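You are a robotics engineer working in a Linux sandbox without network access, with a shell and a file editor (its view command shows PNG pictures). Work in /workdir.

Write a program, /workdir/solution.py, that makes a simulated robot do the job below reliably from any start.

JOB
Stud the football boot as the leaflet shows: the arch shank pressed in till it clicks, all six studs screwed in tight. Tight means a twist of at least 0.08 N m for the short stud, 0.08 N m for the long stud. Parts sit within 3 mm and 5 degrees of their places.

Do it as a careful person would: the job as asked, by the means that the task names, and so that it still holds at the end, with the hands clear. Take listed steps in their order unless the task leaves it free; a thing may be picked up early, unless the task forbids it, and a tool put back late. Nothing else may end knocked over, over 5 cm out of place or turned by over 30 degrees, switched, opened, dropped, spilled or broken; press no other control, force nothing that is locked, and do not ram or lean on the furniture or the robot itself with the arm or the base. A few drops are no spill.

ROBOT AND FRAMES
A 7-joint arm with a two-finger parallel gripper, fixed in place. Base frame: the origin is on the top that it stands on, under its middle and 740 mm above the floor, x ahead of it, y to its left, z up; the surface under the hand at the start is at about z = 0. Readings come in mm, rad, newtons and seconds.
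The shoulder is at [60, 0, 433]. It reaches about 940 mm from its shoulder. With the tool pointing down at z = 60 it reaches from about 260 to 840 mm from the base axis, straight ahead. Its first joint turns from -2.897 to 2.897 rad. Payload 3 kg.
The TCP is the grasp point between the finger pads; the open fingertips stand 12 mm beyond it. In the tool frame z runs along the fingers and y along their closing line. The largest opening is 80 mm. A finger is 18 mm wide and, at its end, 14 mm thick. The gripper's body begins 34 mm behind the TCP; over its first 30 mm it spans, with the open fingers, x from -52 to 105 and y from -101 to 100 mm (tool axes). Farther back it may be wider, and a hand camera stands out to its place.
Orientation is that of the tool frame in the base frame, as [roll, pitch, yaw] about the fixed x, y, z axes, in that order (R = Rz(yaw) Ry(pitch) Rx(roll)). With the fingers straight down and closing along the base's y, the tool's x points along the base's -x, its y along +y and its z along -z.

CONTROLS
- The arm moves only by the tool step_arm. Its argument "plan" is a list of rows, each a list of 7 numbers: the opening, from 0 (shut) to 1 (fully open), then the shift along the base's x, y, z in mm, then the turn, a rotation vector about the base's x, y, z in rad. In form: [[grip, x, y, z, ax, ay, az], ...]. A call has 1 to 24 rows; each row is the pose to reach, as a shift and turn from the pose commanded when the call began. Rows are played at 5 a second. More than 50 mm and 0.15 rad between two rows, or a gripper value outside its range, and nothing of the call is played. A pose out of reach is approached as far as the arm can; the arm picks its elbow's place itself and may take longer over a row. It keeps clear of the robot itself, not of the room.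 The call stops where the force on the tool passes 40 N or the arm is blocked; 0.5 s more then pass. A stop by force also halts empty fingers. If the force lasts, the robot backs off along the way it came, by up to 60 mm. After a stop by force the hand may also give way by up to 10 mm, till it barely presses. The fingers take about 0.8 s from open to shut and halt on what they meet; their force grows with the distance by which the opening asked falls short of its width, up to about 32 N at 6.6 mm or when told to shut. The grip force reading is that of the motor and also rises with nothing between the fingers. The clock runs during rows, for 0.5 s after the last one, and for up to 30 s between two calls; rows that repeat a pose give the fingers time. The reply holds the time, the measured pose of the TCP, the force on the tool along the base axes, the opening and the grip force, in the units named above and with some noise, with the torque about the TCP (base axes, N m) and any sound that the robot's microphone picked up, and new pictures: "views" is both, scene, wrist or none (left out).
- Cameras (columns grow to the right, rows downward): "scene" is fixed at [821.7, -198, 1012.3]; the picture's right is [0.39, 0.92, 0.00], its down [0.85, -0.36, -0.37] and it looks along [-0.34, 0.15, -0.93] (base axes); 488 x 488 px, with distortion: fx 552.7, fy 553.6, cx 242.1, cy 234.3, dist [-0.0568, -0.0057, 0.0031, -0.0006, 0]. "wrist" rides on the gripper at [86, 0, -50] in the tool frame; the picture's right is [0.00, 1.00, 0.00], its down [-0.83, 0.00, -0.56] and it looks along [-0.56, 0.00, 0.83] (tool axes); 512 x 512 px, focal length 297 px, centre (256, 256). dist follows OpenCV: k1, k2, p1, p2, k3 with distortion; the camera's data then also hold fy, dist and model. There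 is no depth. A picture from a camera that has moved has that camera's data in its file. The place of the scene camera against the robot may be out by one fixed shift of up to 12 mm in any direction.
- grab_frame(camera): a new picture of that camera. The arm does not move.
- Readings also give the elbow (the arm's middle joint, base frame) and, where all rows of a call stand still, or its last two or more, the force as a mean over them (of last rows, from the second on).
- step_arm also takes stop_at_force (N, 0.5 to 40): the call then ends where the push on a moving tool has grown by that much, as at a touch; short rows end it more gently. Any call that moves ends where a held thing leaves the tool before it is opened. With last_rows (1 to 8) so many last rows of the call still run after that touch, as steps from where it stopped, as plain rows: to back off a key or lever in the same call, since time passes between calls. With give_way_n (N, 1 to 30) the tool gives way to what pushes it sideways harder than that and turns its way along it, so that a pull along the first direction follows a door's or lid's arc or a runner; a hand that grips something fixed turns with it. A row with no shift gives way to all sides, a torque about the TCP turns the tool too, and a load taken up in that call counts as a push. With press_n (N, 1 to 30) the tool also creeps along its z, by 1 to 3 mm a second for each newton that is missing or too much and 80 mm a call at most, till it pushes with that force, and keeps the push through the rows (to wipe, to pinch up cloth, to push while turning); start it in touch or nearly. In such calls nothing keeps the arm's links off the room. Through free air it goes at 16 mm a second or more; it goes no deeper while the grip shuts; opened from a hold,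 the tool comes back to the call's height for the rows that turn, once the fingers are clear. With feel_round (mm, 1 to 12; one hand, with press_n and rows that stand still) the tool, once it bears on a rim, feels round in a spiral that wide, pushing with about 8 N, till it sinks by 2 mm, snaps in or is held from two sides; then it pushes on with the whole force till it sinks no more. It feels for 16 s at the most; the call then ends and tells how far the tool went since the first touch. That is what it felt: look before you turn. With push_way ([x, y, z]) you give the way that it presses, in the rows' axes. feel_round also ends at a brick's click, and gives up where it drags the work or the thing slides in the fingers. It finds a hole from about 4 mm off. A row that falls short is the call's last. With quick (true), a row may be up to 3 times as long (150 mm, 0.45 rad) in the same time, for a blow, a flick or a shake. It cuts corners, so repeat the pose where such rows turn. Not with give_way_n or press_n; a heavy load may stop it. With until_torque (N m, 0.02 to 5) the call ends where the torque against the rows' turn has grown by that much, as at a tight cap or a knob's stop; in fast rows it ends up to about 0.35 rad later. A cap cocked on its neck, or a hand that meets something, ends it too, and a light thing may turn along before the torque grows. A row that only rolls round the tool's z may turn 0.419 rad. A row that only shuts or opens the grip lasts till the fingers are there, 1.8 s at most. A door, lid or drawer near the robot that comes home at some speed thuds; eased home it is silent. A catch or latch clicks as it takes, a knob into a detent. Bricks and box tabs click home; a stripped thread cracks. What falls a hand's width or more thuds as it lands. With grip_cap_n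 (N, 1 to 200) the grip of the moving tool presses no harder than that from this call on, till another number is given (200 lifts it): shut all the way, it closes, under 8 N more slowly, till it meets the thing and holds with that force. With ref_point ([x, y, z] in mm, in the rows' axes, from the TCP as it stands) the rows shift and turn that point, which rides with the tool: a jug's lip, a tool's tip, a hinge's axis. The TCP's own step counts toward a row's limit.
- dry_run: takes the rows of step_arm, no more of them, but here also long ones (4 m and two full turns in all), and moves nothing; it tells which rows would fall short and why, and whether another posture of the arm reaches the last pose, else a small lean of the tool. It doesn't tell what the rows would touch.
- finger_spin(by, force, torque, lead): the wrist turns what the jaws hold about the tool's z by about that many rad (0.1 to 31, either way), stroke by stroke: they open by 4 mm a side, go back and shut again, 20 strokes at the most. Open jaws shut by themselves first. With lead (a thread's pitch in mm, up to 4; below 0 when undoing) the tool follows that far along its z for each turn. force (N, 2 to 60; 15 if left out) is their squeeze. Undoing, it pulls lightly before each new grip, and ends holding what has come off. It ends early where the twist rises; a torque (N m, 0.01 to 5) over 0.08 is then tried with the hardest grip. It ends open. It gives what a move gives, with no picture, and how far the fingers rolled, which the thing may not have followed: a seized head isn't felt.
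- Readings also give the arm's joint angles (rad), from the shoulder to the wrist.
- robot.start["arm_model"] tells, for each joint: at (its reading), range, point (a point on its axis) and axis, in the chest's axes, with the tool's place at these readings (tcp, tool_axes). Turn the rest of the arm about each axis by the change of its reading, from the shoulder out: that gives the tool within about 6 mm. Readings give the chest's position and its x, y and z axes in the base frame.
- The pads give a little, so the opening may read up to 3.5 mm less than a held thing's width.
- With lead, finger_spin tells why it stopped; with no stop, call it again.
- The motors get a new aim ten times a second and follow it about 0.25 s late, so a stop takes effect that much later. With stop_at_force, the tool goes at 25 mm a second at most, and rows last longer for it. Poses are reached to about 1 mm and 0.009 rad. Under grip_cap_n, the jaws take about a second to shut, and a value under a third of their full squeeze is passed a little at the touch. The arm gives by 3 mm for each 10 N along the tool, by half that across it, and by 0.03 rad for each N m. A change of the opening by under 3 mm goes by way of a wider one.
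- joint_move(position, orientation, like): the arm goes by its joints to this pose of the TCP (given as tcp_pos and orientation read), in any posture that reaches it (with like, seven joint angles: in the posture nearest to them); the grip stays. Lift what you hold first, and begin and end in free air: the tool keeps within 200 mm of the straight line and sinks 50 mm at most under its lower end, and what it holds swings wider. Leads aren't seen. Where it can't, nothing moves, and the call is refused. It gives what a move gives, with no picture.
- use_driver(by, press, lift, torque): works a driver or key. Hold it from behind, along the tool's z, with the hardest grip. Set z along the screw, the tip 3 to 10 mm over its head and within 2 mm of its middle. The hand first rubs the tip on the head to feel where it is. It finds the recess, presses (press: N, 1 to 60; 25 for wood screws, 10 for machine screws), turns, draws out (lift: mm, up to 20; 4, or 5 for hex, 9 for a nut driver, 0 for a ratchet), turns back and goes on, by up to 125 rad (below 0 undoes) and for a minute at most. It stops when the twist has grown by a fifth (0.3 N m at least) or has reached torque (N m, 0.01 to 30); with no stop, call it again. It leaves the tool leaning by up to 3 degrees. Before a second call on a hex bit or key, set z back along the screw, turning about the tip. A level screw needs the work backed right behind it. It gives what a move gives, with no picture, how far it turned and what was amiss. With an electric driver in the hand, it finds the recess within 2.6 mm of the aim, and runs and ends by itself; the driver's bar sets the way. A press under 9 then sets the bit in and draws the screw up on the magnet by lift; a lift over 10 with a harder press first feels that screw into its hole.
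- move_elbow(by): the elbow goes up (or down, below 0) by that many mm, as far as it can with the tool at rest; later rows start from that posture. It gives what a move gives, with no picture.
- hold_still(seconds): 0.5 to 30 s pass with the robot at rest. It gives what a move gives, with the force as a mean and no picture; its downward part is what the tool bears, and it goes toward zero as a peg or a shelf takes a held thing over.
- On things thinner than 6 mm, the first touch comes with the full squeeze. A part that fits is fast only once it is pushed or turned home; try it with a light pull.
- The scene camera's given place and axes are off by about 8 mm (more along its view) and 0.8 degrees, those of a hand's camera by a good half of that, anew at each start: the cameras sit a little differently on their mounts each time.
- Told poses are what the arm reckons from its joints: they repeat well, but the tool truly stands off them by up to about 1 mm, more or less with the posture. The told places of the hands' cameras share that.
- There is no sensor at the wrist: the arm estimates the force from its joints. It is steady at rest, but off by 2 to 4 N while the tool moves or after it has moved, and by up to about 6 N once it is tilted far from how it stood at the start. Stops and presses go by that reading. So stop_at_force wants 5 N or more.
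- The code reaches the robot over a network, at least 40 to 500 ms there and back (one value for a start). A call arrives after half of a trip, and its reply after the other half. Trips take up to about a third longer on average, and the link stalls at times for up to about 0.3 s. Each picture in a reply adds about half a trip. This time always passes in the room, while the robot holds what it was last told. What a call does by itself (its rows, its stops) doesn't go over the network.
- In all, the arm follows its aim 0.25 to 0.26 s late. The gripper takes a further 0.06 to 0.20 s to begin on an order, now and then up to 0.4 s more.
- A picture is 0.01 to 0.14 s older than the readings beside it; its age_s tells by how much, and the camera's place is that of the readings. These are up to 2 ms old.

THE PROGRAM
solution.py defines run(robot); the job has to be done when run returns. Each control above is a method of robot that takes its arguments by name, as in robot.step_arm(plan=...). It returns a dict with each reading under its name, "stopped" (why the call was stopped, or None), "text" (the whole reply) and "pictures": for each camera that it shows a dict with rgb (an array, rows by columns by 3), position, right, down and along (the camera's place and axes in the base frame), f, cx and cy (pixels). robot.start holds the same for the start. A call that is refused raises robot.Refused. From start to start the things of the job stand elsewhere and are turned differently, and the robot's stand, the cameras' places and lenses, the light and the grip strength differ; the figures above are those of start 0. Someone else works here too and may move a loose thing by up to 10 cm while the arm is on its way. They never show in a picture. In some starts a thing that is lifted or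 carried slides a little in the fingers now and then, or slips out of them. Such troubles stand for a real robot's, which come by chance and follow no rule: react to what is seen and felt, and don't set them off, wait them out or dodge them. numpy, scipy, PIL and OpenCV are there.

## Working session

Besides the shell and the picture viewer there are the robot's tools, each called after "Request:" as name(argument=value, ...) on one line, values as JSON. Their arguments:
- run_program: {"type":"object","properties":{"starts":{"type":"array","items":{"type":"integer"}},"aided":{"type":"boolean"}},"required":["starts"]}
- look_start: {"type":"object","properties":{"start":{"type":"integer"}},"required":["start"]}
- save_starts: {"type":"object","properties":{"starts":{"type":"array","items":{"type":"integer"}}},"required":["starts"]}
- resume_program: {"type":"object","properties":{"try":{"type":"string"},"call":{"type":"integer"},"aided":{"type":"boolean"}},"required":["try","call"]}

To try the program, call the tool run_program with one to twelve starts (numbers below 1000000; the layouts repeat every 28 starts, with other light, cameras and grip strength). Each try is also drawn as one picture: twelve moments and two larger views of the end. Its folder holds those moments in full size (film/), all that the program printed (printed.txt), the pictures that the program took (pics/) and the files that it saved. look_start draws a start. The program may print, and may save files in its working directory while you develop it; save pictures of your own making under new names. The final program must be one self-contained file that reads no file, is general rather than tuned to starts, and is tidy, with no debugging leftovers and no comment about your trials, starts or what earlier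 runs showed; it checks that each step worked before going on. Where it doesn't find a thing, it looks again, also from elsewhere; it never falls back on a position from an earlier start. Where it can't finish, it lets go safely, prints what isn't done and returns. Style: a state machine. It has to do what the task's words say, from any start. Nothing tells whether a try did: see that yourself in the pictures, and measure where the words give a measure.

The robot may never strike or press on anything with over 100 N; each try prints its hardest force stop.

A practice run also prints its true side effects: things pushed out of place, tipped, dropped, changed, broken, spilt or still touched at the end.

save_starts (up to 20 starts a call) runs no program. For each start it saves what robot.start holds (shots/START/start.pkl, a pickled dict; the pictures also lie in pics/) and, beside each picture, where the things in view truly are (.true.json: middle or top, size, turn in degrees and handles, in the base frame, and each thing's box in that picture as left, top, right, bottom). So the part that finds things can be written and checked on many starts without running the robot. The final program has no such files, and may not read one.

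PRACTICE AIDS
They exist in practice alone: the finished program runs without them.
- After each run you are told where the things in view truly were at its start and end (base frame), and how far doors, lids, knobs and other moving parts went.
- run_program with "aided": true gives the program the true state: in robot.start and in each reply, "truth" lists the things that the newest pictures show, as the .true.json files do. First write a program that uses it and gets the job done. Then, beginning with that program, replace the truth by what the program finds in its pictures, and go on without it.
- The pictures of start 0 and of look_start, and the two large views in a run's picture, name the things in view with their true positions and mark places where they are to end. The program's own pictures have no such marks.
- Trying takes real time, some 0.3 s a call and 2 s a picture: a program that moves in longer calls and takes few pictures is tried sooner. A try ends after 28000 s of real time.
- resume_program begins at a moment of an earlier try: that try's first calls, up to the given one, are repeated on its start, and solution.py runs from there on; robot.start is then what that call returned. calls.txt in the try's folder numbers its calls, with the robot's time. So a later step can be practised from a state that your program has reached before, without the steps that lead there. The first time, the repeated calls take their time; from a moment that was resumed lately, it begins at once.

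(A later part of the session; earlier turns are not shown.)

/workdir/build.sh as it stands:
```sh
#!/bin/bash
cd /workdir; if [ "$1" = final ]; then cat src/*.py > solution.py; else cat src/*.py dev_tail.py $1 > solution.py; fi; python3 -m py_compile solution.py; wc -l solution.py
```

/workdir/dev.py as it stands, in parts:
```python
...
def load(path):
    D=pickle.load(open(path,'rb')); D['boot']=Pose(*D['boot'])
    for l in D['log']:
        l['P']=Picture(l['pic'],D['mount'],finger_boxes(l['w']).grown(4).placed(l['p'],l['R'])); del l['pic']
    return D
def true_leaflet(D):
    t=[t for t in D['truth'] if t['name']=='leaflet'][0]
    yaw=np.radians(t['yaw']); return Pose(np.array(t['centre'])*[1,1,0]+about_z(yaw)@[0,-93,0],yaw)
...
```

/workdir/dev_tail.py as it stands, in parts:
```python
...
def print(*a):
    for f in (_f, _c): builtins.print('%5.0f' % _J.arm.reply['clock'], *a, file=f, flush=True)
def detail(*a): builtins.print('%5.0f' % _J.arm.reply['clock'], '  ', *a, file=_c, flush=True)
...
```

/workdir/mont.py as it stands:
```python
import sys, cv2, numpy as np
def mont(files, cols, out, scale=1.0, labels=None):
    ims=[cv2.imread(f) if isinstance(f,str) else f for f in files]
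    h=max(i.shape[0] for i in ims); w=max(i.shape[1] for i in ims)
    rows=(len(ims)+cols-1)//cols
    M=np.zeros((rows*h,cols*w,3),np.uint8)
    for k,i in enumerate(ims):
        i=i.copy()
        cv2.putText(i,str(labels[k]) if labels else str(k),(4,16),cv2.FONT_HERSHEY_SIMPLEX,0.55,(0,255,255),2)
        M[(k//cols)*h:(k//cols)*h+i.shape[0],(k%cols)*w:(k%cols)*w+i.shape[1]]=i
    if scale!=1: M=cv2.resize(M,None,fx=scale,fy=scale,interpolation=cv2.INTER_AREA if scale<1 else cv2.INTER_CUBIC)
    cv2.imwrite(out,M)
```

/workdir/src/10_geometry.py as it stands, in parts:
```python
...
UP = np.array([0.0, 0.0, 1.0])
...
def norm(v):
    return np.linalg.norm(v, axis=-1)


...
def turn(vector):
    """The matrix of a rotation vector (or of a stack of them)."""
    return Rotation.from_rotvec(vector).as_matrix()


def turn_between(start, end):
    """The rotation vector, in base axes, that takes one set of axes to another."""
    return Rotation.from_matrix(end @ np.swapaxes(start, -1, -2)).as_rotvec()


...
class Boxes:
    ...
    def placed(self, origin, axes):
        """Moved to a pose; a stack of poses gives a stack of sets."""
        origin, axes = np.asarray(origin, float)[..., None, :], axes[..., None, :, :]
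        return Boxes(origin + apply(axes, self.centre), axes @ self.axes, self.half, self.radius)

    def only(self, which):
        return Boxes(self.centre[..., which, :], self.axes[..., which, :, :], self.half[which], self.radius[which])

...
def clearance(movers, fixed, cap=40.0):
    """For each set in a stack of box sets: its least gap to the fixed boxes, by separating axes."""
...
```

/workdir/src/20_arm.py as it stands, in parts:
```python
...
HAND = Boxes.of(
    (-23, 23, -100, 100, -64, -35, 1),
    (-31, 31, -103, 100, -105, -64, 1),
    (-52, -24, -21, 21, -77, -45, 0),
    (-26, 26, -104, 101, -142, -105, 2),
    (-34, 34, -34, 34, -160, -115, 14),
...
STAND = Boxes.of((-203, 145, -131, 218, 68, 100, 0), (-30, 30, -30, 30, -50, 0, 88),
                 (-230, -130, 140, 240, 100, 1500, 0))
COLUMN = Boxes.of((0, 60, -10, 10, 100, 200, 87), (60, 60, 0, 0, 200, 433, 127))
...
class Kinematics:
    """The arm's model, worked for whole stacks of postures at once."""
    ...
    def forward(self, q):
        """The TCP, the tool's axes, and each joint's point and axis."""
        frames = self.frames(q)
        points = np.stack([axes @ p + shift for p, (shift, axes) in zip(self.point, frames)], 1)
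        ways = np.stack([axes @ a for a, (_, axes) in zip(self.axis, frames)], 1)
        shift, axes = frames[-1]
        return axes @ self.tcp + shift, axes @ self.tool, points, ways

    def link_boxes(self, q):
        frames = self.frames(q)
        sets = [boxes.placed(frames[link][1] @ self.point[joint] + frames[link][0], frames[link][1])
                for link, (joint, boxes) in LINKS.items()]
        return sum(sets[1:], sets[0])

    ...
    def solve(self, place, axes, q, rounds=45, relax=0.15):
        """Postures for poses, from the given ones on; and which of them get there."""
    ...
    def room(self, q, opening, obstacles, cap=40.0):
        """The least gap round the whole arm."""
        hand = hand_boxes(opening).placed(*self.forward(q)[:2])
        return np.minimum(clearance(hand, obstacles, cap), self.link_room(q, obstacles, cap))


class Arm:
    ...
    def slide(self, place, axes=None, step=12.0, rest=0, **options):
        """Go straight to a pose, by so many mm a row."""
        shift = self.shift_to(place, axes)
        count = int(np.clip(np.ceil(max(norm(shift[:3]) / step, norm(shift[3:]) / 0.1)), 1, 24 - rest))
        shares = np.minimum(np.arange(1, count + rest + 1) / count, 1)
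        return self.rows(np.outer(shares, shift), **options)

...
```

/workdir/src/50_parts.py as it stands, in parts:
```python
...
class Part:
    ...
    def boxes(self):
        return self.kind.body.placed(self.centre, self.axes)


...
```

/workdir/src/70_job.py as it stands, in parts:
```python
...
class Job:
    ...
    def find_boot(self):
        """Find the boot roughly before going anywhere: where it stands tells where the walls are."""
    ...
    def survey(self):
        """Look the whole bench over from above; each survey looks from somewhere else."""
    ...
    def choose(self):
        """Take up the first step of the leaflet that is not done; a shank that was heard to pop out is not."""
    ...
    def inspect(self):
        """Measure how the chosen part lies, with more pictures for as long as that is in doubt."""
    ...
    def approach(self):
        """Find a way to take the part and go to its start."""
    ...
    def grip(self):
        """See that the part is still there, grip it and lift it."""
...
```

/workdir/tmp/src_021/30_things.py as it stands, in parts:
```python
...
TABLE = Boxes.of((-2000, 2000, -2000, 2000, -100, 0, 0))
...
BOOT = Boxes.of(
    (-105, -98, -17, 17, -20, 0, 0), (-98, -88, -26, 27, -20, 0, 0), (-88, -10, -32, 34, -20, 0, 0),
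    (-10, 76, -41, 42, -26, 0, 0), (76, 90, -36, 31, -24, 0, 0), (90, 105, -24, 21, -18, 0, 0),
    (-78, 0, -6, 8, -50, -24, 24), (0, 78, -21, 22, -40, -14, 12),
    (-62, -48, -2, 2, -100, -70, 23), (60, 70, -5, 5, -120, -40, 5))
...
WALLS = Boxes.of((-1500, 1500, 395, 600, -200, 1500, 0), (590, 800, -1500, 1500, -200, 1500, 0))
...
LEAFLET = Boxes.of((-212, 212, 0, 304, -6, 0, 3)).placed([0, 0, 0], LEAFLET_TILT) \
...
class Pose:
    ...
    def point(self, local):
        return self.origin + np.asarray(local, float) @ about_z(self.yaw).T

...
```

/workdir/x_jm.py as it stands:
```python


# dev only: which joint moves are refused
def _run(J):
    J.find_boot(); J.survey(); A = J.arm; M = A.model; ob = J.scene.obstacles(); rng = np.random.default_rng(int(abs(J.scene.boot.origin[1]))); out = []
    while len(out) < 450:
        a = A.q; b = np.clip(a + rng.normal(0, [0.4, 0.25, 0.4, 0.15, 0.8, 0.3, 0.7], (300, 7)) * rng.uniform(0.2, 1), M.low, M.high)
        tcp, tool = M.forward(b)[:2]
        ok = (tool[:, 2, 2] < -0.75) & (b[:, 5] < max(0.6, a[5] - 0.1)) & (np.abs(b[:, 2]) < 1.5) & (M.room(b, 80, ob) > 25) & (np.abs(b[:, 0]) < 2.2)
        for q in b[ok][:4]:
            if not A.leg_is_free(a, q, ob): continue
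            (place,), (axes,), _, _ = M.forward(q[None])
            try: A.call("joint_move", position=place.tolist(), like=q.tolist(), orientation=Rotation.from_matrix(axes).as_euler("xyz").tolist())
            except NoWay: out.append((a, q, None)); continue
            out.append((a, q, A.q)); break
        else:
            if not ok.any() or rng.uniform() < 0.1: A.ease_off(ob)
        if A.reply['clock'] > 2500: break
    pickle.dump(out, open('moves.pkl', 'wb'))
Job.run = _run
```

```bash
cd /workdir && grep -h REFUSED runs/02[4-8]_start*/detail.txt | wc -l; grep -c REFUSED runs/02[5-8]_start*/detail.txt | grep -v ':0'; grep REFUSED runs/028_start*/detail.txt | cut -c1-260 | head -40; grep -i "refus" runs/028_start211/calls.txt | head -5 | cut -c1-500; cat runs/028_start211/notes.txt | cut -c1-200
```

```text
46
runs/025_start167/detail.txt:1
runs/025_start170/detail.txt:10
runs/025_start171/detail.txt:5
runs/026_start1011/detail.txt:5
runs/026_start1033/detail.txt:1
runs/028_start201/detail.txt:1
runs/028_start211/detail.txt:16
runs/028_start201/detail.txt: 1580    REFUSED joint_move it found no way there; nothing moved [-0.41  0.36  0.92  2.57 -0.71  0.45 -2.48] [-0.85  0.34  1.13  2.92 -0.73  0.6  -2.63]
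runs/028_start211/detail.txt:  491    REFUSED joint_move it found no way there; nothing moved [-1.75  0.61  1.36  2.77 -1.33  0.27 -3.27] [-1.75  0.59  1.36  2.84 -1.31  0.59 -3.61]
runs/028_start211/detail.txt:  746    REFUSED joint_move it found no way there; nothing moved [ 0.16  0.62 -0.87  2.65 -1.83 -0.28 -2.37] [ 0.1   0.08 -0.36  2.65 -0.87  0.51 -2.84]
runs/028_start211/detail.txt:  746    REFUSED joint_move it found no way there; nothing moved [ 0.16  0.62 -0.87  2.65 -1.83 -0.28 -2.37] [ 0.31  0.17 -0.68  2.74 -0.84  0.27 -2.42]
runs/028_start211/detail.txt:  750    REFUSED joint_move it found no way there; nothing moved [ 0.59  0.63 -1.27  2.62 -2.23 -0.52 -1.94] [ 0.12  0.27 -0.53  2.63 -1.32  0.03 -2.43]
runs/028_start211/detail.txt:  750    REFUSED joint_move it found no way there; nothing moved [ 0.59  0.63 -1.27  2.62 -2.23 -0.52 -1.94] [ 0.73  0.23 -0.93  2.75 -1.43  0.09 -2.77]
runs/028_start211/detail.txt:  750    REFUSED joint_move it found no way there; nothing moved [ 0.59  0.63 -1.27  2.62 -2.23 -0.52 -1.94] [ 0.11  0.25 -0.56  2.71 -1.18 -0.02 -2.15]
runs/028_start211/detail.txt:  750    REFUSED joint_move it found no way there; nothing moved [ 0.59  0.63 -1.27  2.62 -2.23 -0.52 -1.94] [ 1.07  0.64 -1.3   2.7  -1.21 -0.15 -0.74]
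runs/028_start211/detail.txt:  754    REFUSED joint_move it found no way there; nothing moved [ 0.69  0.59 -1.38  2.6  -2.37 -0.58 -1.8 ] [ 0.69  0.46 -0.63  2.37 -1.26  0.22 -2.55]
runs/028_start211/detail.txt:  760    REFUSED joint_move it found no way there; nothing moved [ 0.75  0.11 -1.41  2.27 -2.76 -0.42 -1.16] [ 0.11  0.15 -0.46  2.39 -1.85 -0.07 -1.12]
runs/028_start211/detail.txt:  764    REFUSED joint_move it found no way there; nothing moved [ 0.94  0.32 -1.06  2.33 -1.77 -0.3  -0.4 ] [ 1.19  0.56 -0.77  2.38 -0.77 -0.22  0.37]
runs/028_start211/detail.txt:  764    REFUSED joint_move it found no way there; nothing moved [ 0.94  0.32 -1.06  2.33 -1.77 -0.3  -0.4 ] [ 0.64  0.51 -0.34  2.33 -0.49 -0.08 -1.32]
runs/028_start211/detail.txt:  764    REFUSED joint_move it found no way there; nothing moved [ 0.94  0.32 -1.06  2.33 -1.77 -0.3  -0.4 ] [ 1.35  0.65 -0.91  2.27 -0.49  0.13  0.66]
runs/028_start211/detail.txt:  764    REFUSED joint_move it found no way there; nothing moved [ 0.94  0.32 -1.06  2.33 -1.77 -0.3  -0.4 ] [ 0.61  0.54 -0.29  2.26 -1.5   0.2  -1.93]
runs/028_start211/detail.txt: 1104    REFUSED joint_move it found no way there; nothing moved [ 0.6  -0.2  -0.37  2.74 -1.23  0.32  1.32] [ 0.76  0.28 -0.86  2.67 -2.5  -0.36  1.66]
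runs/028_start211/detail.txt: 1106    REFUSED joint_move it found no way there; nothing moved [ 0.27 -0.04 -0.04  2.72 -0.03  0.1   1.28] [-0.21  0.12  0.45  2.69  1.26 -0.13  1.17]
runs/028_start211/detail.txt: 1109    REFUSED joint_move it found no way there; nothing moved [ 0.15  0.06  0.08  2.68  0.92 -0.04  1.3 ] [-0.25  0.16  0.48  2.67  1.73 -0.2   1.43]
   54 survey 1 leaf [ 34.4 179.2] 3.8 s403,-66:14 s388,100:12 s186,-85:11 s-48,-127:11 a-152,56:9 l-129,-85:3 l15,117:2 l331,-29:-2
   75 found arch shank [-149.6   58.  -122.2] t0 405 T none
   87   pick lean -8 up -8 [ 0. -0. 11.] 33.0 
  118   in [-27.2    0.95] clicked False
  127 HEARD ['slide', 'touch', 'is_home'] ['heard: snap'] snap
  132   pressed, clicks 1
  149 found short stud [ 406.6  -68.4 -117.8] t0 121 T none
  159   pick lean -8 up -8 [ 0. -0.  6.] 34.0 
  188 STOP 107 ['slide', 'touch', 'insert', 'run']  row 11: F passed its limit at 40 N  [25.  25.6 16.2] [ 1.3  0.4 -0.9  2.8  0.8  0.3  1.7]
  194 STOP 110 ['play', 'insert', 'run', 'run']  row 1: F passed its limit at 40 N  [25.4 24.7 16.9] [ 1.3  0.4 -0.9  2.8  0.8  0.3  1.7]
  200   FELT [25.  25.5 14.9]  it sank and bears again, or is held from t
  208   in [26. 27.] clicked True
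  396   tight after 37.3
  415 found short stud [ 392.3   98.2 -117.8] t0 145 T none
  421   pick lean 0 up 0 [ 0. -0.  6.] 34.0 
  457   in [73.15 21.05] clicked True
  677   tight after 37.4
  701 found short stud [ 187.3  -86.6 -117.8] t0 146 T none
  726   pick lean -20 up -20 [ 2.  -0.   6.5] 34.0 
  750 INSERT: the arm cannot get there
  764 LAY_DOWN: the arm cannot get there
  787   laid [-200.  -180.  -116.3] t0
  812 found short stud [-201.  -180.6 -117.8] t0 166 T none
  821   pick lean 0 up 0 [ 0. -0.  6.] 34.0 
  859   in [ 26.  -26.2] clicked True
 1051   tight after 37.4
 1071 found short stud [ -47.7 -127.4 -117.8] t0 146 T none
 1082   pick lean 0 up 0 [ 0. -0.  6.] 34.0 
 1132   in [ 73.15 -24.2 ] clicked True
 1318   tight after 37.3
 1338 found long stud [-127.4  -83.1 -117.8] t0 66 T none
 1347   pick lean 4 up 4 [ 0. -0.  6.] 34.0 
 1385   in [-78.5   20.95] clicked True
 1666   tight after 37.1
 1689 found long stud [  16.4  118.3 -117.8] t0 96 T none
 1695   pick lean 4 up 4 [ 0. -0.  6.] 34.0 
 1724   in [-78.5  -21.35] clicked True
 1999   tight after 37.1
 2003 END done 7 troubles 2 surveys 1 calls 666 real 1253 cpu 63 mem 279
```

```bash
cd /workdir && sed -n '/ 159 /,/ 215 /p' runs/028_start211/detail.txt | cut -c1-220 | head -30; grep -n "^ *10[3-9]\b\|^ *11[0-2]\b" runs/028_start211/calls.txt | cut -c1-400; cat dev.py | head -60
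```

```text
  159   pick lean -8 up -8 [ 0. -0.  6.] 34.0 
  165    refit [0.41 0.75] 141
  173    gripped 16.8 INSERT
  188 STOP 107 ['slide', 'touch', 'insert', 'run']  row 11: F passed its limit at 40 N  [25.  25.6 16.2] [ 1.3  0.4 -0.9  2.8  0.8  0.3  1.7]
  191    touch [25.04 25.62 16.24] [-0.1, -1.3, -0.3] True 16.8
  194 STOP 110 ['play', 'insert', 'run', 'run']  row 1: F passed its limit at 40 N  [25.4 24.7 16.9] [ 1.3  0.4 -0.9  2.8  0.8  0.3  1.7]
  195    play 1.0 [25.4 24.7 16.9]
  200   FELT [25.  25.5 14.9]  it sank and bears again, or is held from t
  204    play 0.1 [25.  25.5 14.9]
  208   in [26. 27.] clicked True
  291    spin 19 0.115 (19.007, False) [25.7 26.4 19.7] [-0.09  0.15  0.12  2.91  0.01  0.09 -1.03]
  366    spin 19 0.115 (18.221, True) [26.5 27.1 16.8] [-0.02  0.17  0.    2.91 -0.29  0.06 -0.78]
  381    spin 6.4 0.115 (0.035, True) [26.  27.  17.5] [-0.12  0.17  0.1   2.91 -0.23  0.07 -0.83]
  394    touch [26.45 27.04 26.14] [0.1, -0.6, -1.5] True 0.0
  396   tight after 37.3
  408    fit short stud 2 [ 392.8  100.3 -117.8] 0:153 42:84 107:65 T none
  415    fit short stud 3 [ 392.3   98.2 -117.8] 0:145 42:87 107:66 T none
  415 found short stud [ 392.3   98.2 -117.8] t0 145 T none
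  421   pick lean 0 up 0 [ 0. -0.  6.] 34.0 
  422    refit [0.5  0.25] 147
  430    gripped 16.8 INSERT
  450    touch [71.81 19.54 14.74] [1.0, 2.5, 0.4] True 16.8
  454    play 0.1 [71.8 19.5 14.7]
  457   in [73.15 21.05] clicked True
  491    REFUSED joint_move it found no way there; nothing moved [-1.75  0.61  1.36  2.77 -1.33  0.27 -3.27] [-1.75  0.59  1.36  2.84 -1.31  0.59 -3.61]
  491    no way [-1.75  0.59  1.36  2.84 -1.31  0.59 -3.61]
  573    spin 19 0.115 (19.007, False) [72.5 21.4 19.8] [ 0.26  0.38 -0.44  2.53 -2.6  -0.31 -3.04]
  648    spin 19 0.115 (18.361, True) [72.3 21.7 19.3] [ 0.25  0.39 -0.45  2.53 -2.57 -0.32 -3.06]
  663    spin 6.4 0.115 (0.035, True) [72.2 20.5 16.6] [ 0.26  0.39 -0.44  2.53 -2.59 -0.3  -3.03]
  676    touch [73.43 21.46 26.24] [0.6, -0.5, -0.7] True 0.0
103:103 184.1 s step_arm
104:104 185.5 s step_arm
105:105 186.9 s step_arm
106:106 188.3 s step_arm
107:107 191.3 s step_arm
108:108 192.6 s step_arm
109:109 193.8 s step_arm
110:110 194.8 s step_arm
111:111 200.4 s step_arm
112:112 201.7 s step_arm
import pickle, glob, time, sys
from mont import mont
for f in sorted(glob.glob('/workdir/src/*.py')): exec(compile(open(f).read(), f, 'exec'))
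np.set_printoptions(precision=2, suppress=True, linewidth=170)
def load(path):
    D=pickle.load(open(path,'rb')); D['boot']=Pose(*D['boot'])
    for l in D['log']:
        l['P']=Picture(l['pic'],D['mount'],finger_boxes(l['w']).grown(4).placed(l['p'],l['R'])); del l['pic']
    return D
def true_leaflet(D):
    t=[t for t in D['truth'] if t['name']=='leaflet'][0]
    yaw=np.radians(t['yaw']); return Pose(np.array(t['centre'])*[1,1,0]+about_z(yaw)@[0,-93,0],yaw)
def tri(obs):
    A=np.zeros((3,3));b=np.zeros(3)
    for P,uv in obs:
        d=unit(P.axes@np.r_[(np.array(uv)-P.centre)/P.focal,1]); M=np.eye(3)-np.outer(d,d);A+=M;b+=M@P.eye
    return np.linalg.solve(A,b)
```

```bash
cd /workdir && ls runs/028_start211/film; cat > t35.py <<'E'
from dev import *
D=load('runs/028_start211/log.pkl'); M=Kinematics(D['start']); b=D['boot']
print(b.origin,b.yaw)
for l in D['log']:
    if l['name']=='hold' and l['clock']<200:
        q=l['q']; print(l['clock'],q,l['p'],l['R'])
        place=b.point([25,25.6,16.2]); q2,ok=M.solve(place[None],l['R'][None],q[None],relax=0); print(q2,ok)
        L=M.link_boxes(q2)
        print('links',L.centre)
        for n,o in (('stand',STAND),('col',COLUMN),('boot',b.boxes(BOOT)),('table',TABLE),('walls',b.boxes(WALLS)),('leaf',true_leaflet(D).boxes(LEAFLET))):
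            print(n,[clearance(L.only([i]),o,200).round() for i in range(4)],clearance(HAND.placed(*M.forward(q2)[:2]),o,200).round())
import re
for line in open('runs/028_start211/detail.txt'):
    if 'REFUSED' in line:
        a,c=[np.array(s.split(),float) for s in re.findall(r'\[([^\]]*)\]',line)]
        Q=np.linspace(a,c,30); t,R,P,_=M.forward(Q)
        L=M.link_boxes(Q)
        print(t[0].round(),t[-1].round(),'sink',(min(t[0,2],t[-1,2])-t[:,2].min()).round(),'col links',[clearance(L.only([i]),COLUMN,200).min().round() for i in range(1,4)],'hand',clearance(HAND.placed(t,R),COLUMN,200).min().round(), 'tilt',np.degrees(np.arccos(-R[[0,-1],2,2])).round())
E
python3 t35.py
```

```text
00_0s.png
01_34s.png
02_86s.png
03_124s.png
04_175s.png
05_363s.png
06_644s.png
07_943s.png
08_1212s.png
09_1431s.png
10_1766s.png
11_2003s.png
[386.75  52.03 128.16] 3.922399739804565
100.4 [-0.4   0.1   0.57  2.77 -0.33  0.42 -3.44] [407.7  72.  178.7] [[ 0.7   0.7  -0.1 ]
 [ 0.7  -0.71 -0.1 ]
 [-0.14 -0.   -0.99]]
[[-0.43  0.19  0.38  2.82 -0.63  0.3  -3.35]] [ True]
links [[[174.61 -26.95 722.26]
  [278.79  57.3  424.66]
  [286.24  -0.94 582.71]
  [371.14  13.67 370.45]]]Traceback (most recent call last):
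  File "/workdir/t35.py", line 10, in <module>
    for n,o in (('stand',STAND),('col',COLUMN),('boot',b.boxes(BOOT)),('table',TABLE),('walls',b.boxes(WALLS)),('leaf',true_leaflet(D).boxes(LEAFLET))):
                                                                                                                       ~~~~~~~~~~~~^^^
  File "/workdir/dev.py", line 11, in true_leaflet
    t=[t for t in D['truth'] if t['name']=='leaflet'][0]
      ~~~~~~~~~~~~~~~~~~~~~~~~~~~~~~~~~~~~~~~~~~~~~~~^^^
IndexError: list index out of range
```

```bash
cd /workdir && cat > t35.py <<'E'
from dev import *
D=load('runs/028_start211/log.pkl'); M=Kinematics(D['start']); b=D['boot']
print(b.origin,b.yaw, D['start']['arm_model']['range'])
print([(l['name'],l['clock']) for l in D['log'] if l['clock']<260])
q2=np.array([[1.3,0.4,-0.9,2.8,0.8,0.3,1.7]]); print(M.forward(q2)[:2], b.point([25,25.6,16.2]))
L=M.link_boxes(q2)
print('links',L.centre)
for n,o in (('stand',STAND),('col',COLUMN),('boot',b.boxes(BOOT)),('table',TABLE),('walls',b.boxes(WALLS))):
    print(n,[clearance(L.only([i]),o,200).round() for i in range(4)],clearance(HAND.placed(*M.forward(q2)[:2]),o,200).round())
import re
for line in open('runs/028_start211/detail.txt'):
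    if 'REFUSED' in line:
        a,c=[np.array(s.split(),float) for s in re.findall(r'\[([^\]]*)\]',line)]
        Q=np.linspace(a,c,30); t,R,P,_=M.forward(Q)
        L=M.link_boxes(Q)
        print(t[0].round(),t[-1].round(),'sink',(min(t[0,2],t[-1,2])-t[:,2].min()).round(),'col links',[float(clearance(L.only([i]),COLUMN,200).min().round()) for i in range(1,4)],'hand',clearance(HAND.placed(t,R),COLUMN,200).min().round(), 'tilt',np.degrees(np.arccos(-R[[0,-1],2,2])).round())
E
python3 t35.py
```

```text
[386.75  52.03 128.16] 3.922399739804565 [[-2.86234, 2.86234], [-1.72788, 1.72788], [-2.86234, 2.86234], [0.10472, 3.03687], [-2.86234, 2.86234], [-0.57596, 3.12414], [-3.64774, 2.07694]]
[('find', 0.0), ('find', 7.9), ('survey', 14.2), ('survey', 18.4), ('survey', 23.0), ('survey', 26.0), ('survey', 28.9), ('calib', 36.0), ('calib', 43.0), ('calib', 48.6), ('calib', 53.8), ('close', 63.1), ('close', 65.5), ('close', 75.3), ('pre', 88.6), ('hold', 100.4), ('close', 137.8), ('close', 139.9), ('close', 148.9), ('pre', 165.1), ('hold', 181.8)]
(array([[387.45,  31.56, 140.23]]), array([[[ 0.47,  0.88, -0.07],
        [ 0.87, -0.48, -0.14],
        [-0.16,  0.  , -0.99]]])) [387.01  16.24 144.36]
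links [[[148.72 136.2  699.65]
  [336.99 186.23 396.15]
  [283.89 171.11 555.46]
  [360.68  78.84 360.28]]]
stand [array([158.]), array([200.]), array([200.]), array([200.])] [165.]
col [array([57.]), array([140.]), array([79.]), array([82.])] [107.]
boot [array([200.]), array([155.]), array([200.]), array([152.])] [42.]
table [array([200.]), array([200.]), array([200.]), array([200.])] [170.]
walls [array([200.]), array([200.]), array([200.]), array([200.])] [200.]
[452.  11. 225.] [378. -14. 173.] sink 0.0 col links [-17.0, 23.0, 76.0] hand 82.0 tilt [21.  1.]
[ 289. -173.  101.] [ 453. -130.  214.] sink 0.0 col links [32.0, 59.0, 97.0] hand 57.0 tilt [11. 24.]
[ 289. -173.  101.] [ 417. -141.  176.] sink 0.0 col links [17.0, 50.0, 97.0] hand 57.0 tilt [11. 18.]
[ 287. -163.  178.] [ 460. -119.  170.] sink 25.0 col links [39.0, 63.0, 94.0] hand 50.0 tilt [11. 18.]
[ 287. -163.  178.] [422. -47. 170.] sink 11.0 col links [8.0, 40.0, 94.0] hand 50.0 tilt [11. 21.]
[ 287. -163.  178.] [ 435. -119.  166.] sink 20.0 col links [18.0, 50.0, 94.0] hand 50.0 tilt [11. 14.]
[ 287. -163.  178.] [ 450. -111.  178.] sink 11.0 col links [24.0, 51.0, 94.0] hand 50.0 tilt [11. 31.]
[ 288. -163.  208.] [573.  26. 171.] sink 8.0 col links [67.0, 84.0, 96.0] hand 52.0 tilt [11. 33.]
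[ 445. -233.  335.] [567. -88. 284.] sink 0.0 col links [95.0, 109.0, 170.0] hand 182.0 tilt [26. 34.]
[579.  56. 287.] [549. 272. 193.] sink 0.0 col links [104.0, 116.0, 199.0] hand 200.0 tilt [32. 30.]
[579.  56. 287.] [597. 198. 173.] sink 0.0 col links [109.0, 119.0, 200.0] hand 200.0 tilt [32. 24.]
[579.  56. 287.] [604. 232. 212.] sink 0.0 col links [109.0, 119.0, 200.0] hand 200.0 tilt [32. 37.]
[579.  56. 287.] [549. 184. 127.] sink 0.0 col links [109.0, 119.0, 200.0] hand 200.0 tilt [32. 28.]
[475. 128. 304.] [316.  20. 178.] sink 0.0 col links [13.0, 43.0, 67.0] hand 49.0 tilt [30.  0.]
[517. 109. 282.] [493.   4. 228.] sink 0.0 col links [104.0, 99.0, 112.0] hand 162.0 tilt [21. 22.]
[526.  31. 258.] [445. -24. 207.] sink 0.0 col links [178.0, 104.0, 116.0] hand 158.0 tilt [24. 18.]
```

View /workdir/runs/028_start211/film.png

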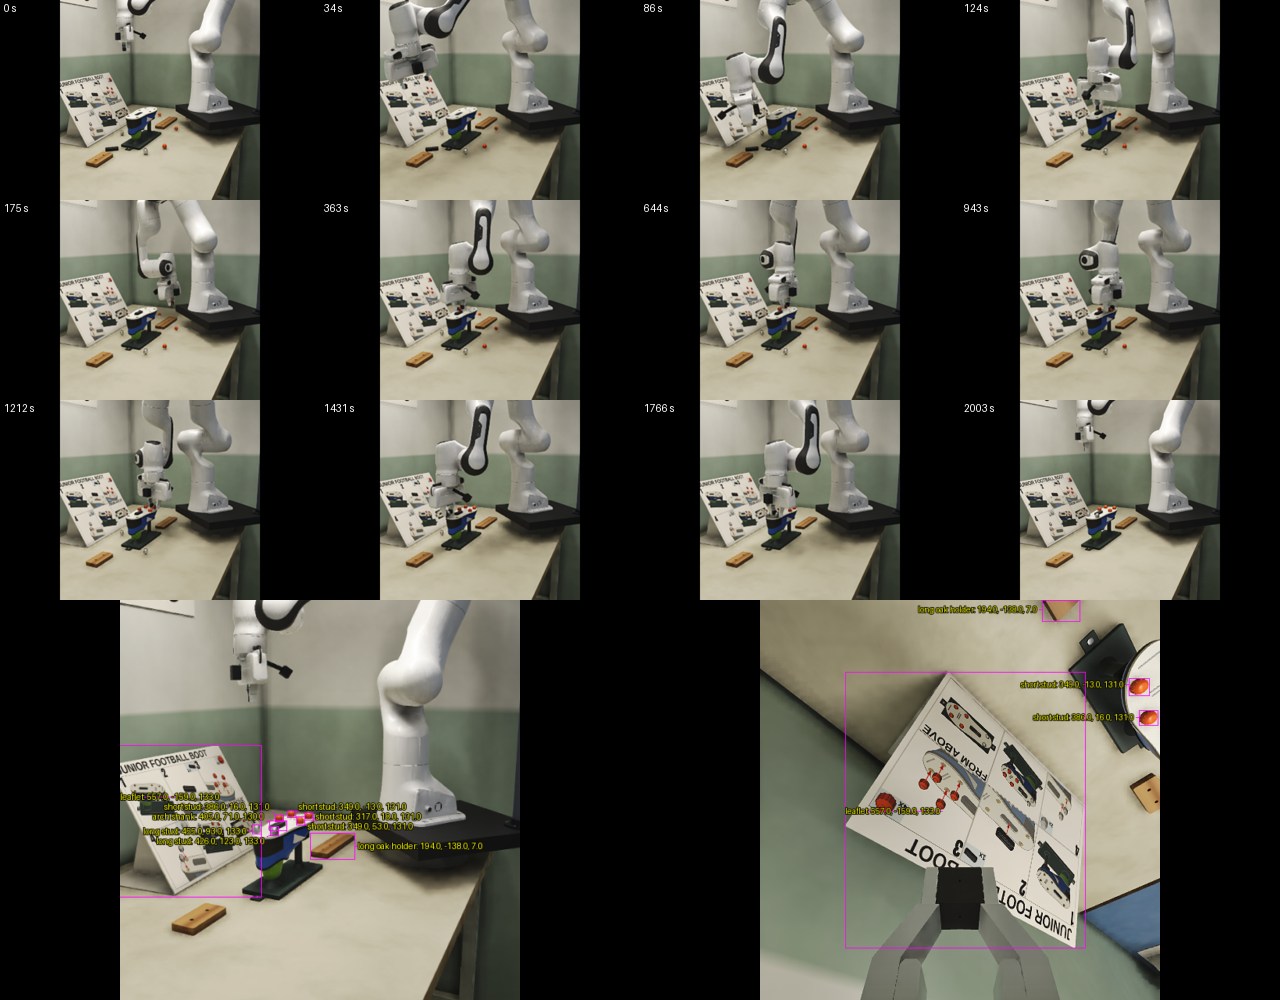

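```bash
cd /workdir && python3 - <<'E'
s=open('x_jm.py').read()
s=s.replace("J.find_boot(); J.survey(); A = J.arm;","J.find_boot(); J.survey(); J.choose(); J.inspect(); J.approach(); J.grip(); J.arm.slide(J.arm.place + 60 * UP); A = J.arm;")
s=s.replace("len(out) < 450","len(out) < 350").replace("M.room(b, 80, ob) > 25","M.room(b, 80, ob) > 35").replace("rng.uniform(0.2, 1)","rng.uniform(0.4, 1.2)").replace("A.reply['clock'] > 2500","A.reply['clock'] > 2500 or A.opening < 4")
open('x_jm.py','w').write(s)
E
./build.sh x_jm.py
```

```text
1774 solution.py
```

Request:
run_program(starts=[211,200])

```text
start 211: the program ran to its end; ended at 755 s after 407 calls; force stops 0; side effects: boot shank is still touched; picture: runs/030_start211/film.png
truly, at the start (base frame, mm): arch shank middle [532.0, 119.0, 6.0], turned 173.0 degrees; short stud middle [328.0, 177.0, 10.0], turned -127.0 degrees; short stud middle [192.0, -18.0, 10.0], turned 90.0 degrees; short stud middle [179.0, -292.0, 10.0], turned -173.0 degrees; long stud middle [457.0, -41.0, 11.0], turned -73.0 degrees; long stud middle [416.0, 203.0, 11.0], turned -102.0 degrees; leaflet middle [557.0, -159.0, 133.0], turned -131.0 degrees; long oak holder middle [194.0, -138.0, 7.0], turned -135.0 degrees
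truly, at the end (base frame, mm): arch shank middle [222.0, -388.0, 332.0], turned 143.0 degrees; short stud middle [51.0, -184.0, 10.0], turned 71.0 degrees; short stud middle [328.0, 177.0, 10.0], turned -127.0 degrees; short stud middle [192.0, -18.0, 10.0], turned 90.0 degrees; short stud middle [179.0, -292.0, 10.0], turned -173.0 degrees; long stud middle [457.0, -41.0, 11.0], turned -73.0 degrees; long stud middle [416.0, 203.0, 11.0], turned -102.0 degrees; long oak holder middle [194.0, -138.0, 7.0], turned -135.0 degrees

start 200: the program ran to its end; ended at 84 s after 52 calls; force stops 0; side effects: none; picture: runs/030_start200/film.png
truly, at the start (base frame, mm): arch shank middle [285.0, -117.0, 6.0], turned -119.0 degrees; short stud middle [386.0, -211.0, 10.0], turned -123.0 degrees; short stud middle [458.0, -274.0, 10.0], turned -169.0 degrees; short stud middle [739.0, -459.0, 10.0], turned -55.0 degrees; short stud middle [638.0, -392.0, 10.0], turned 84.0 degrees; long stud middle [419.0, 25.0, 11.0], turned -169.0 degrees; long stud middle [622.0, -130.0, 11.0], turned 129.0 degrees; leaflet middle [687.0, 21.0, 133.0], turned -48.0 degrees; long oak holder middle [668.0, -336.0, 7.0], turned -45.0 degrees; short oak holder middle [329.0, 60.0, 7.0], turned -45.0 degrees
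truly, at the end (base frame, mm): arch shank middle [285.0, -117.0, 6.0], turned -119.0 degrees; short stud middle [386.0, -211.0, 10.0], turned -123.0 degrees; short stud middle [458.0, -274.0, 10.0], turned -169.0 degrees; short stud middle [739.0, -459.0, 10.0], turned -55.0 degrees; short stud middle [638.0, -392.0, 10.0], turned 84.0 degrees; long stud middle [419.0, 25.0, 11.0], turned -169.0 degrees; long stud middle [622.0, -130.0, 11.0], turned 129.0 degrees; short oak holder middle [329.0, 60.0, 7.0], turned -45.0 degrees
```

```bash
cd /workdir && cut -c1-200 runs/030_start200/notes.txt | tail; cat > t34.py <<'E'
from dev import *
D=load('runs/028_start211/log.pkl'); M=Kinematics(D['start']); b=D['boot']
R=pickle.load(open('runs/030_start211/moves.pkl','rb'))
print(len(R),sum(r[2] is None for r in R))
rows=[]
for a,c,g in R:
    Q=np.linspace(a,c,21); t,A,P,_=M.forward(Q)
    tilt=np.degrees(np.arccos(np.clip(-A[:,2,2],-1,1)))
    rot=turn_between(A[0],A[-1]); sl=turn(np.outer(np.linspace(0,1,21),rot))@A[0]
    dev=np.degrees(norm(turn_between(sl,A)).max())
    up0=A[0].T@UP; ups=np.swapaxes(A,1,2)@UP; up1=ups[-1]
    ang=lambda u,v: np.degrees(np.arccos(np.clip(u@v,-1,1)))
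    rows.append([g is None,tilt[0],tilt[-1],tilt.max(),dev,ang(up0,up1),ang(ups,up0).max(),(ang(ups,up0)+ang(ups,up1)).max()-ang(up0,up1),np.abs(c-a).max()])
rows=np.array(rows)
print(rows[rows[:,0]>0][:25].round(1)); print(np.percentile(rows[rows[:,0]==0],[0,10,50,90,99,100],axis=0).round(1))
E
python3 t34.py
```

```text
  File "solution.py", line 1759, in _run
    J.find_boot(); J.survey(); J.choose(); J.inspect(); J.approach(); J.grip(); J.arm.slide(J.arm.place + 60 * UP); A = J.arm; M = A.model; ob = J.scene.obstacles(); rng = np.random.default_rng(int(ab
                                                                      ~~~~~~^^
  File "solution.py", line 1694, in g
    r = f(*a, **k); after(r, *a, **k); return r
  File "solution.py", line 1524, in grip
    raise Trouble(f"the {part.kind.name} is not where it was")
<run_path>.Trouble: the arch shank is not where it was

   84 END done 0 troubles 0 surveys 1 calls 52 real 73 cpu 14 mem 283
350 48
[[  1.   35.8  13.3  37.    7.6  26.1  26.1  10.    1.7]
 [  1.   15.6  25.2  25.2   0.9  30.5  30.5   0.5   0.5]
 [  1.   35.5  33.9  43.5   5.5  68.4  69.1  29.    2. ]
 [  1.   29.7  33.1  33.1   4.1  47.4  47.4   3.2   1. ]
 [  1.   35.3  37.3  37.3   1.2  54.1  54.1   2.3   0.8]
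 [  1.   28.5  24.   28.5   1.2  26.9  26.9   0.8   0.9]
 [  1.   28.5  37.8  40.    1.2  34.5  34.5   5.6   1. ]
 [  1.   28.5  25.8  28.5   4.   50.6  50.6   8.8   1.3]
 [  1.   31.4  35.6  35.6   2.9  38.7  38.7   1.3   0.6]
 [  1.   31.4  32.8  32.8   1.6  48.8  48.8   2.1   0.8]
 [  1.   32.3   8.5  32.3   6.4  24.   25.1   7.9   1.5]
 [  1.   35.3  35.9  35.9   0.8  34.6  34.6   0.9   0.6]
 [  1.    9.1  40.3  40.3   4.3  35.2  35.2   1.6   0.9]
 [  1.   36.   23.8  36.    5.   58.1  58.1  10.3   1.6]
 [  1.   20.4  41.2  41.2   7.2  42.8  42.8   6.9   1.1]
 [  1.   20.4  34.5  34.5   3.9  49.9  49.9   3.6   0.9]
 [  1.   20.4  33.2  33.2 178.2  53.3  53.3  15.2   2.1]
 [  1.   24.5  27.6  27.6   4.7  46.7  46.7   5.5   0.9]
 [  1.   41.   32.   41.    2.3  11.5  11.5   0.7   1. ]
 [  1.   35.7  34.6  35.7   1.9  38.8  38.8   0.8   0.6]
 [  1.   27.1  35.3  35.3   2.2  46.3  46.3   2.5   1.4]
 [  1.   27.1  38.   38.    6.5  48.9  48.9   2.2   0.9]
 [  1.   27.1  22.7  27.2   3.9  12.9  12.9   1.3   0.7]
 [  1.   32.5  16.   39.5  14.8  46.7  46.7  24.2   2.4]
 [  1.   32.5  23.5  32.5   4.8  55.   55.    0.2   0.8]]
[[  0.    2.7   2.6   8.2   0.    2.3   2.3   0.    0.1]
 [  0.   15.4  15.5  19.9   0.3   5.1   5.1   0.    0.3]
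 [  0.   29.1  29.2  33.1   1.1  16.7  16.7   0.2   0.5]
 [  0.   38.7  38.7  40.1   3.2  34.3  34.3   1.6   1.1]
 [  0.   41.   41.1  41.2   8.2  49.5  49.5   5.    1.6]
 [  0.   41.2  41.2  42.2 179.3  69.1  69.1  27.3   2.2]]
```

```bash
cd /workdir && cat > t34.py <<'E'
from dev import *
D=load('runs/028_start211/log.pkl'); M=Kinematics(D['start']); b=D['boot']
R=pickle.load(open('runs/030_start211/moves.pkl','rb'))
F={}; y=np.array([r[2] is None for r in R])
def add(k,v): F.setdefault(k,[]).append(float(v))
ang=lambda u,v: np.degrees(np.arccos(np.clip((u*v).sum(-1),-1,1)))
for a,c,g in R:
    Q=np.linspace(a,c,21); t,A,P,_=M.forward(Q)
    tilt=np.degrees(np.arccos(np.clip(-A[:,2,2],-1,1)))
    rot=turn_between(A[0],A[-1]); s=np.linspace(0,1,21); sl=turn(np.outer(s,rot))@A[0]
    ups=np.swapaxes(A,1,2)@UP
    add('tilt0',tilt[0]);add('tilt1',tilt[-1]);add('tiltmax',tilt.max());add('tiltover',tilt.max()-max(tilt[0],tilt[-1]));add('rot',np.degrees(norm(rot)))
    add('up',ang(ups[0],ups[-1])); add('upmax',ang(ups,ups[0]).max()); add('upmin2',np.minimum(ang(ups,ups[0]),ang(ups,ups[-1])).max())
    add('z',ang(A[0,:,2],A[-1,:,2])); add('zmax',ang(A[:,:,2],A[0,:,2]).max())
    add('dist',norm(t[0]-t[-1])); add('dz',t[-1,2]-t[0,2]); add('zlow',t[:,2].min()); add('zend',t[-1,2]); add('sink',min(t[0,2],t[-1,2])-t[:,2].min())
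    add('off',norm(t-np.linspace(t[0],t[-1],21)).max())
    for j in range(7): add('dq%d'%(j+1),abs(c[j]-a[j])); add('a%d'%(j+1),a[j]); add('c%d'%(j+1),c[j])
    add('dqn',norm(c-a)); add('dqmax',np.abs(c-a).max()); add('dq6max',np.abs(c-a)[:6].max())
    add('r',norm(t[-1,:2]))
from scipy.stats import rankdata
res=[]
for k,v in F.items():
    v=np.array(v); r=rankdata(v); auc=(r[y].mean()-(y.sum()+1)/2)/(~y).sum(); res.append((abs(auc-.5),k,auc,np.percentile(v[y],[0,10,50,100]),np.percentile(v[~y],[0,50,90,100])))
for r in sorted(res,key=lambda r:-r[0])[:12]: print(r[1],round(r[2],2),r[3],r[4])
print(''.join('X' if v else '.' for v in y))
pickle.dump((F,y),open('tmp/F.pkl','wb'))
E
python3 t34.py
```

```text
upmin2 0.83 [ 2.62  8.42 18.75 47.23] [ 1.17  8.33 17.08 48.18]
dqn 0.82 [0.66 0.79 1.25 2.61] [0.14 0.76 1.32 3.08]
rot 0.82 [ 19.42  37.88  75.77 178.76] [  3.97  32.52  78.34 145.34]
dqmax 0.82 [0.41 0.61 0.97 2.45] [0.1  0.55 1.07 2.22]
upmax 0.82 [ 4.25 16.42 35.87 69.15] [ 2.28 16.74 34.25 69.13]
up 0.81 [ 2.02 16.42 35.87 68.36] [ 2.28 16.74 34.25 69.13]
off 0.76 [  2.15   7.53  25.46 124.12] [  0.41   9.56  31.37 155.67]
dq6max 0.73 [0.16 0.35 0.76 2.45] [0.07 0.43 0.91 2.22]
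dq2 0.69 [0.01 0.04 0.23 0.55] [0.   0.11 0.29 0.55]
dq5 0.69 [0.   0.04 0.7  2.45] [0.   0.31 0.86 2.22]
dq6 0.68 [0.01 0.05 0.23 0.92] [0.   0.11 0.31 0.68]
dq7 0.67 [0.   0.02 0.64 2.07] [0.   0.29 0.78 2.12]
......X...........X.......X.......X..X.......XXX.....XX.....X..X........................X.......X.....XXX.....X................................X..X....XXX..XX...X......X.X...X..X.........X.XX..X......X..........X......X......X.........................X.XX............................X............X..................X....................XXXX..........
```

```bash
cd /workdir && cat > t36.py <<'E'
from dev import *
from scipy.stats import rankdata
D=load('runs/028_start211/log.pkl'); M=Kinematics(D['start']); b=D['boot']
R=pickle.load(open('runs/030_start211/moves.pkl','rb'))
y=np.array([r[2] is None for r in R]); a=np.array([r[0] for r in R]); c=np.array([r[1] for r in R])
t0,A0=M.forward(a)[:2]; t1,A1=M.forward(c)[:2]; rot=turn_between(A0,A1)
q=a.copy(); bad=np.zeros(len(a),bool); jump=np.zeros(len(a)); length=0
for s in np.linspace(0,1,21)[1:]:
    n,ok=M.solve(t0+s*(t1-t0),turn(s*rot)@A0,q,rounds=12,relax=0); bad|=~ok; jump=np.maximum(jump,np.abs(n-q).max(1)); length=length+norm(n-q); q=n
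F=dict(bad=bad*1.0,jump=jump,miss=np.abs(q-c).max(1),length=length)
G,_=pickle.load(open('tmp/F.pkl','rb'))
for k,v in F.items():
    r=rankdata(v); print(k,round((r[y].mean()-(y.sum()+1)/2)/(~y).sum(),2),np.percentile(v[y],[0,10,50,100]),np.percentile(v[~y],[0,50,90,100]))
i=np.argsort(G['dqn'])
print('small refused')
for j in [j for j in i if y[j]][:10]: print(a[j],c[j],round(G['rot'][j]),round(G['up'][j]),bad[j],F['miss'][j].round(2),t0[j].round(),t1[j].round())
print('big accepted')
for j in [j for j in i[::-1] if not y[j]][:12]: print(a[j],c[j],round(G['rot'][j]),round(G['up'][j]),bad[j],F['miss'][j].round(2),np.abs(R[j][2]-c[j]).max().round(2))
E
python3 t36.py; python3 - <<'E'
import re
t=[float(l.split()[1]) for l in open('/workdir/runs/030_start211/calls.txt') if re.match(r'\d+ ',l)]
import numpy as np; print(np.diff(t)[-120:].round(1))
E
```

```text
bad 0.56 [0. 0. 0. 1.] [0. 0. 0. 1.]
jump 0.87 [0.03 0.05 0.26 0.99] [0.   0.04 0.14 0.84]
miss 0.73 [0.   0.02 0.44 3.36] [0.   0.15 0.62 2.74]
length 0.87 [0.63 0.96 2.05 5.97] [0.13 0.78 1.67 4.73]
small refused
[-0.8  -0.32  0.12  2.65 -2.1  -0.47 -3.53] [-1.15  0.01  0.57  2.65 -2.1  -0.54 -3.61] 22 19 False 0.07 [ 431. -113.  385.] [409. -43. 285.]
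[ 1.25  0.    0.09  2.41 -2.77 -0.1  -2.99] [ 0.9   0.31 -0.32  2.36 -2.76 -0.3  -2.85] 55 25 False 0.05 [125. 453. 302.] [362. 240. 192.]
[ 0.01  0.25  0.4   2.34 -2.81 -0.54 -3.08] [ 0.11 -0.16  0.28  2.39 -2.82 -0.5  -3.61] 42 31 True 2.71 [359. 212. 245.] [405. 198. 364.]
[-0.08 -0.02 -1.1   2.56 -2.39  0.04 -2.79] [ 0.07 -0.15 -1.04  2.58 -2.2  -0.13 -2.14] 45 39 False 0.36 [ 278. -377.  271.] [ 386. -278.  311.]
[-0.33 -0.23 -0.49  2.74 -1.89  0.01  0.87] [-0.26 -0.16 -0.29  2.69 -2.23  0.02  0.26] 69 35 False 0.03 [ 406. -222.  315.] [ 439. -144.  294.]
[-0.11 -0.    0.09  2.53 -1.78 -0.18 -0.18] [-0.39  0.1   0.11  2.53 -1.79  0.02 -0.91] 34 30 False 0.34 [518. 112. 313.] [527. -49. 257.]
[0.24 0.38 0.58 2.3  1.5  0.08 1.28] [ 0.45  0.39 -0.02  2.21  1.3  -0.15  1.73] 43 16 False 0.01 [467. 370. 220.] [644. 142. 260.]
[ 1.16 -0.02 -0.22  2.71 -2.87 -0.08 -3.47] [ 1.31  0.25  0.16  2.49 -2.82 -0.41 -2.83] 28 27 False 2.21 [221. 270. 218.] [ 30. 307. 198.]
[-0.8  -0.32  0.12  2.65 -2.1  -0.47 -3.53] [-1.    0.    0.38  2.62 -1.37 -0.2  -3.61] 40 17 False 0.25 [ 431. -113.  385.] [ 504. -169.  307.]
[ 0.2  -0.08 -0.35  2.61 -2.44 -0.16  0.05] [ 0.18  0.04 -0.51  2.62 -2.45 -0.09 -0.86] 45 27 False 0.47 [446.  26. 279.] [427. -58. 230.]
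big accepted
[-0.53  0.58  0.44  2.59 -2.3  -0.36 -3.27] [-0.6   0.62  0.64  2.43 -0.08 -0.36 -1.15] 125 69 True 2.74 0.03
[-0.85  0.15  0.58  2.38 -1.33 -0.    2.  ] [-0.56  0.22  0.74  2.63 -0.17 -0.17  0.28] 55 13 False 1.27 0.26
[ 0.08 -0.04  0.21  2.73 -0.81  0.43 -1.44] [-0.27  0.14  0.03  2.65 -2.    0.09  0.05] 46 24 False 0.05 0.03
[ 0.17 -0.25  0.37  2.8  -1.92 -0.04 -0.04] [ 0.01 -0.11  0.46  2.86 -0.83  0.06 -1.62] 28 20 False 0.27 0.04
[-0.65 -0.01  0.2   2.58 -2.26 -0.37  1.01] [-0.97 -0.26 -0.14  2.66 -2.01 -0.54 -0.66] 58 42 False 0.49 0.04
[-0.69  0.58  1.35  2.61  2.59 -0.53 -1.92] [-1.17  0.2   1.19  2.85  0.98 -0.43 -2.17] 82 40 True 0.61 0.1
[-0.15 -0.2   0.3   2.8  -1.97 -0.01  0.07] [ 0.32  0.36  1.23  2.6  -1.16  0.16  1.06] 55 49 True 0.98 0.04
[-0.59  0.23  0.84  2.41  0.12  0.14  0.44] [-0.36  0.04  0.85  2.49  0.52  0.58  2.04] 100 45 False 0.11 0.04
[ 1.47  0.19 -0.51  2.73  2.66  0.21 -3.33] [ 1.34 -0.05 -0.1   2.6   2.74  0.12 -1.75] 84 50 False 0.11 0.23
[-0.61  0.03 -0.34  2.6  -2.26 -0.54 -1.81] [ 0.33 -0.01  0.56  2.77 -1.71 -0.54 -2.55] 115 13 True 2.28 0.01
[ 1.04  0.7  -0.27  2.14 -0.07 -0.   -2.13] [ 0.81  0.76 -0.19  2.12  0.74 -0.24 -3.43] 22 17 False 1.04 0.14
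[ 0.89 -0.21  0.45  2.48 -2.56 -0.54 -3.6 ] [-0.04 -0.02 -0.3   2.63 -1.6  -0.48 -3.61] 145 39 False 1.27 0.04
[3.  3.3 2.9 2.9 2.7 1.5 1.7 2.8 2.  3.2 1.6 2.9 2.1 2.3 1.6 1.5 1.4 2.
 2.  1.6 1.2 2.7 1.7 2.2 2.2 2.  1.6 1.9 3.  1.9 2.4 2.2 3.  1.6 1.4 1.5
 2.2 2.6 2.  2.5 1.3 1.8 2.2 1.8 1.8 3.2 2.6 1.9 2.2 1.3 2.5 1.4 2.2 2.7
 2.7 2.1 1.8 1.4 4.4 1.7 1.9 2.  1.6 2.  2.3 1.5 2.  5.5 2.2 2.  3.  1.3
 2.6 1.5 1.8 2.3 2.5 1.5 1.4 1.8 2.2 1.6 3.3 2.7 1.6 2.8 1.9 1.3 2.9 2.2
 3.3 2.9 1.7 2.  1.9 1.4 2.4 1.4 2.4 1.6 1.6 1.8 2.5 1.6 1.7 1.4 1.6 3.9
 1.5 1.7 3.6 1.9 2.7 2.7 2.7 1.9 2.  2.  1.7 1.7]
```

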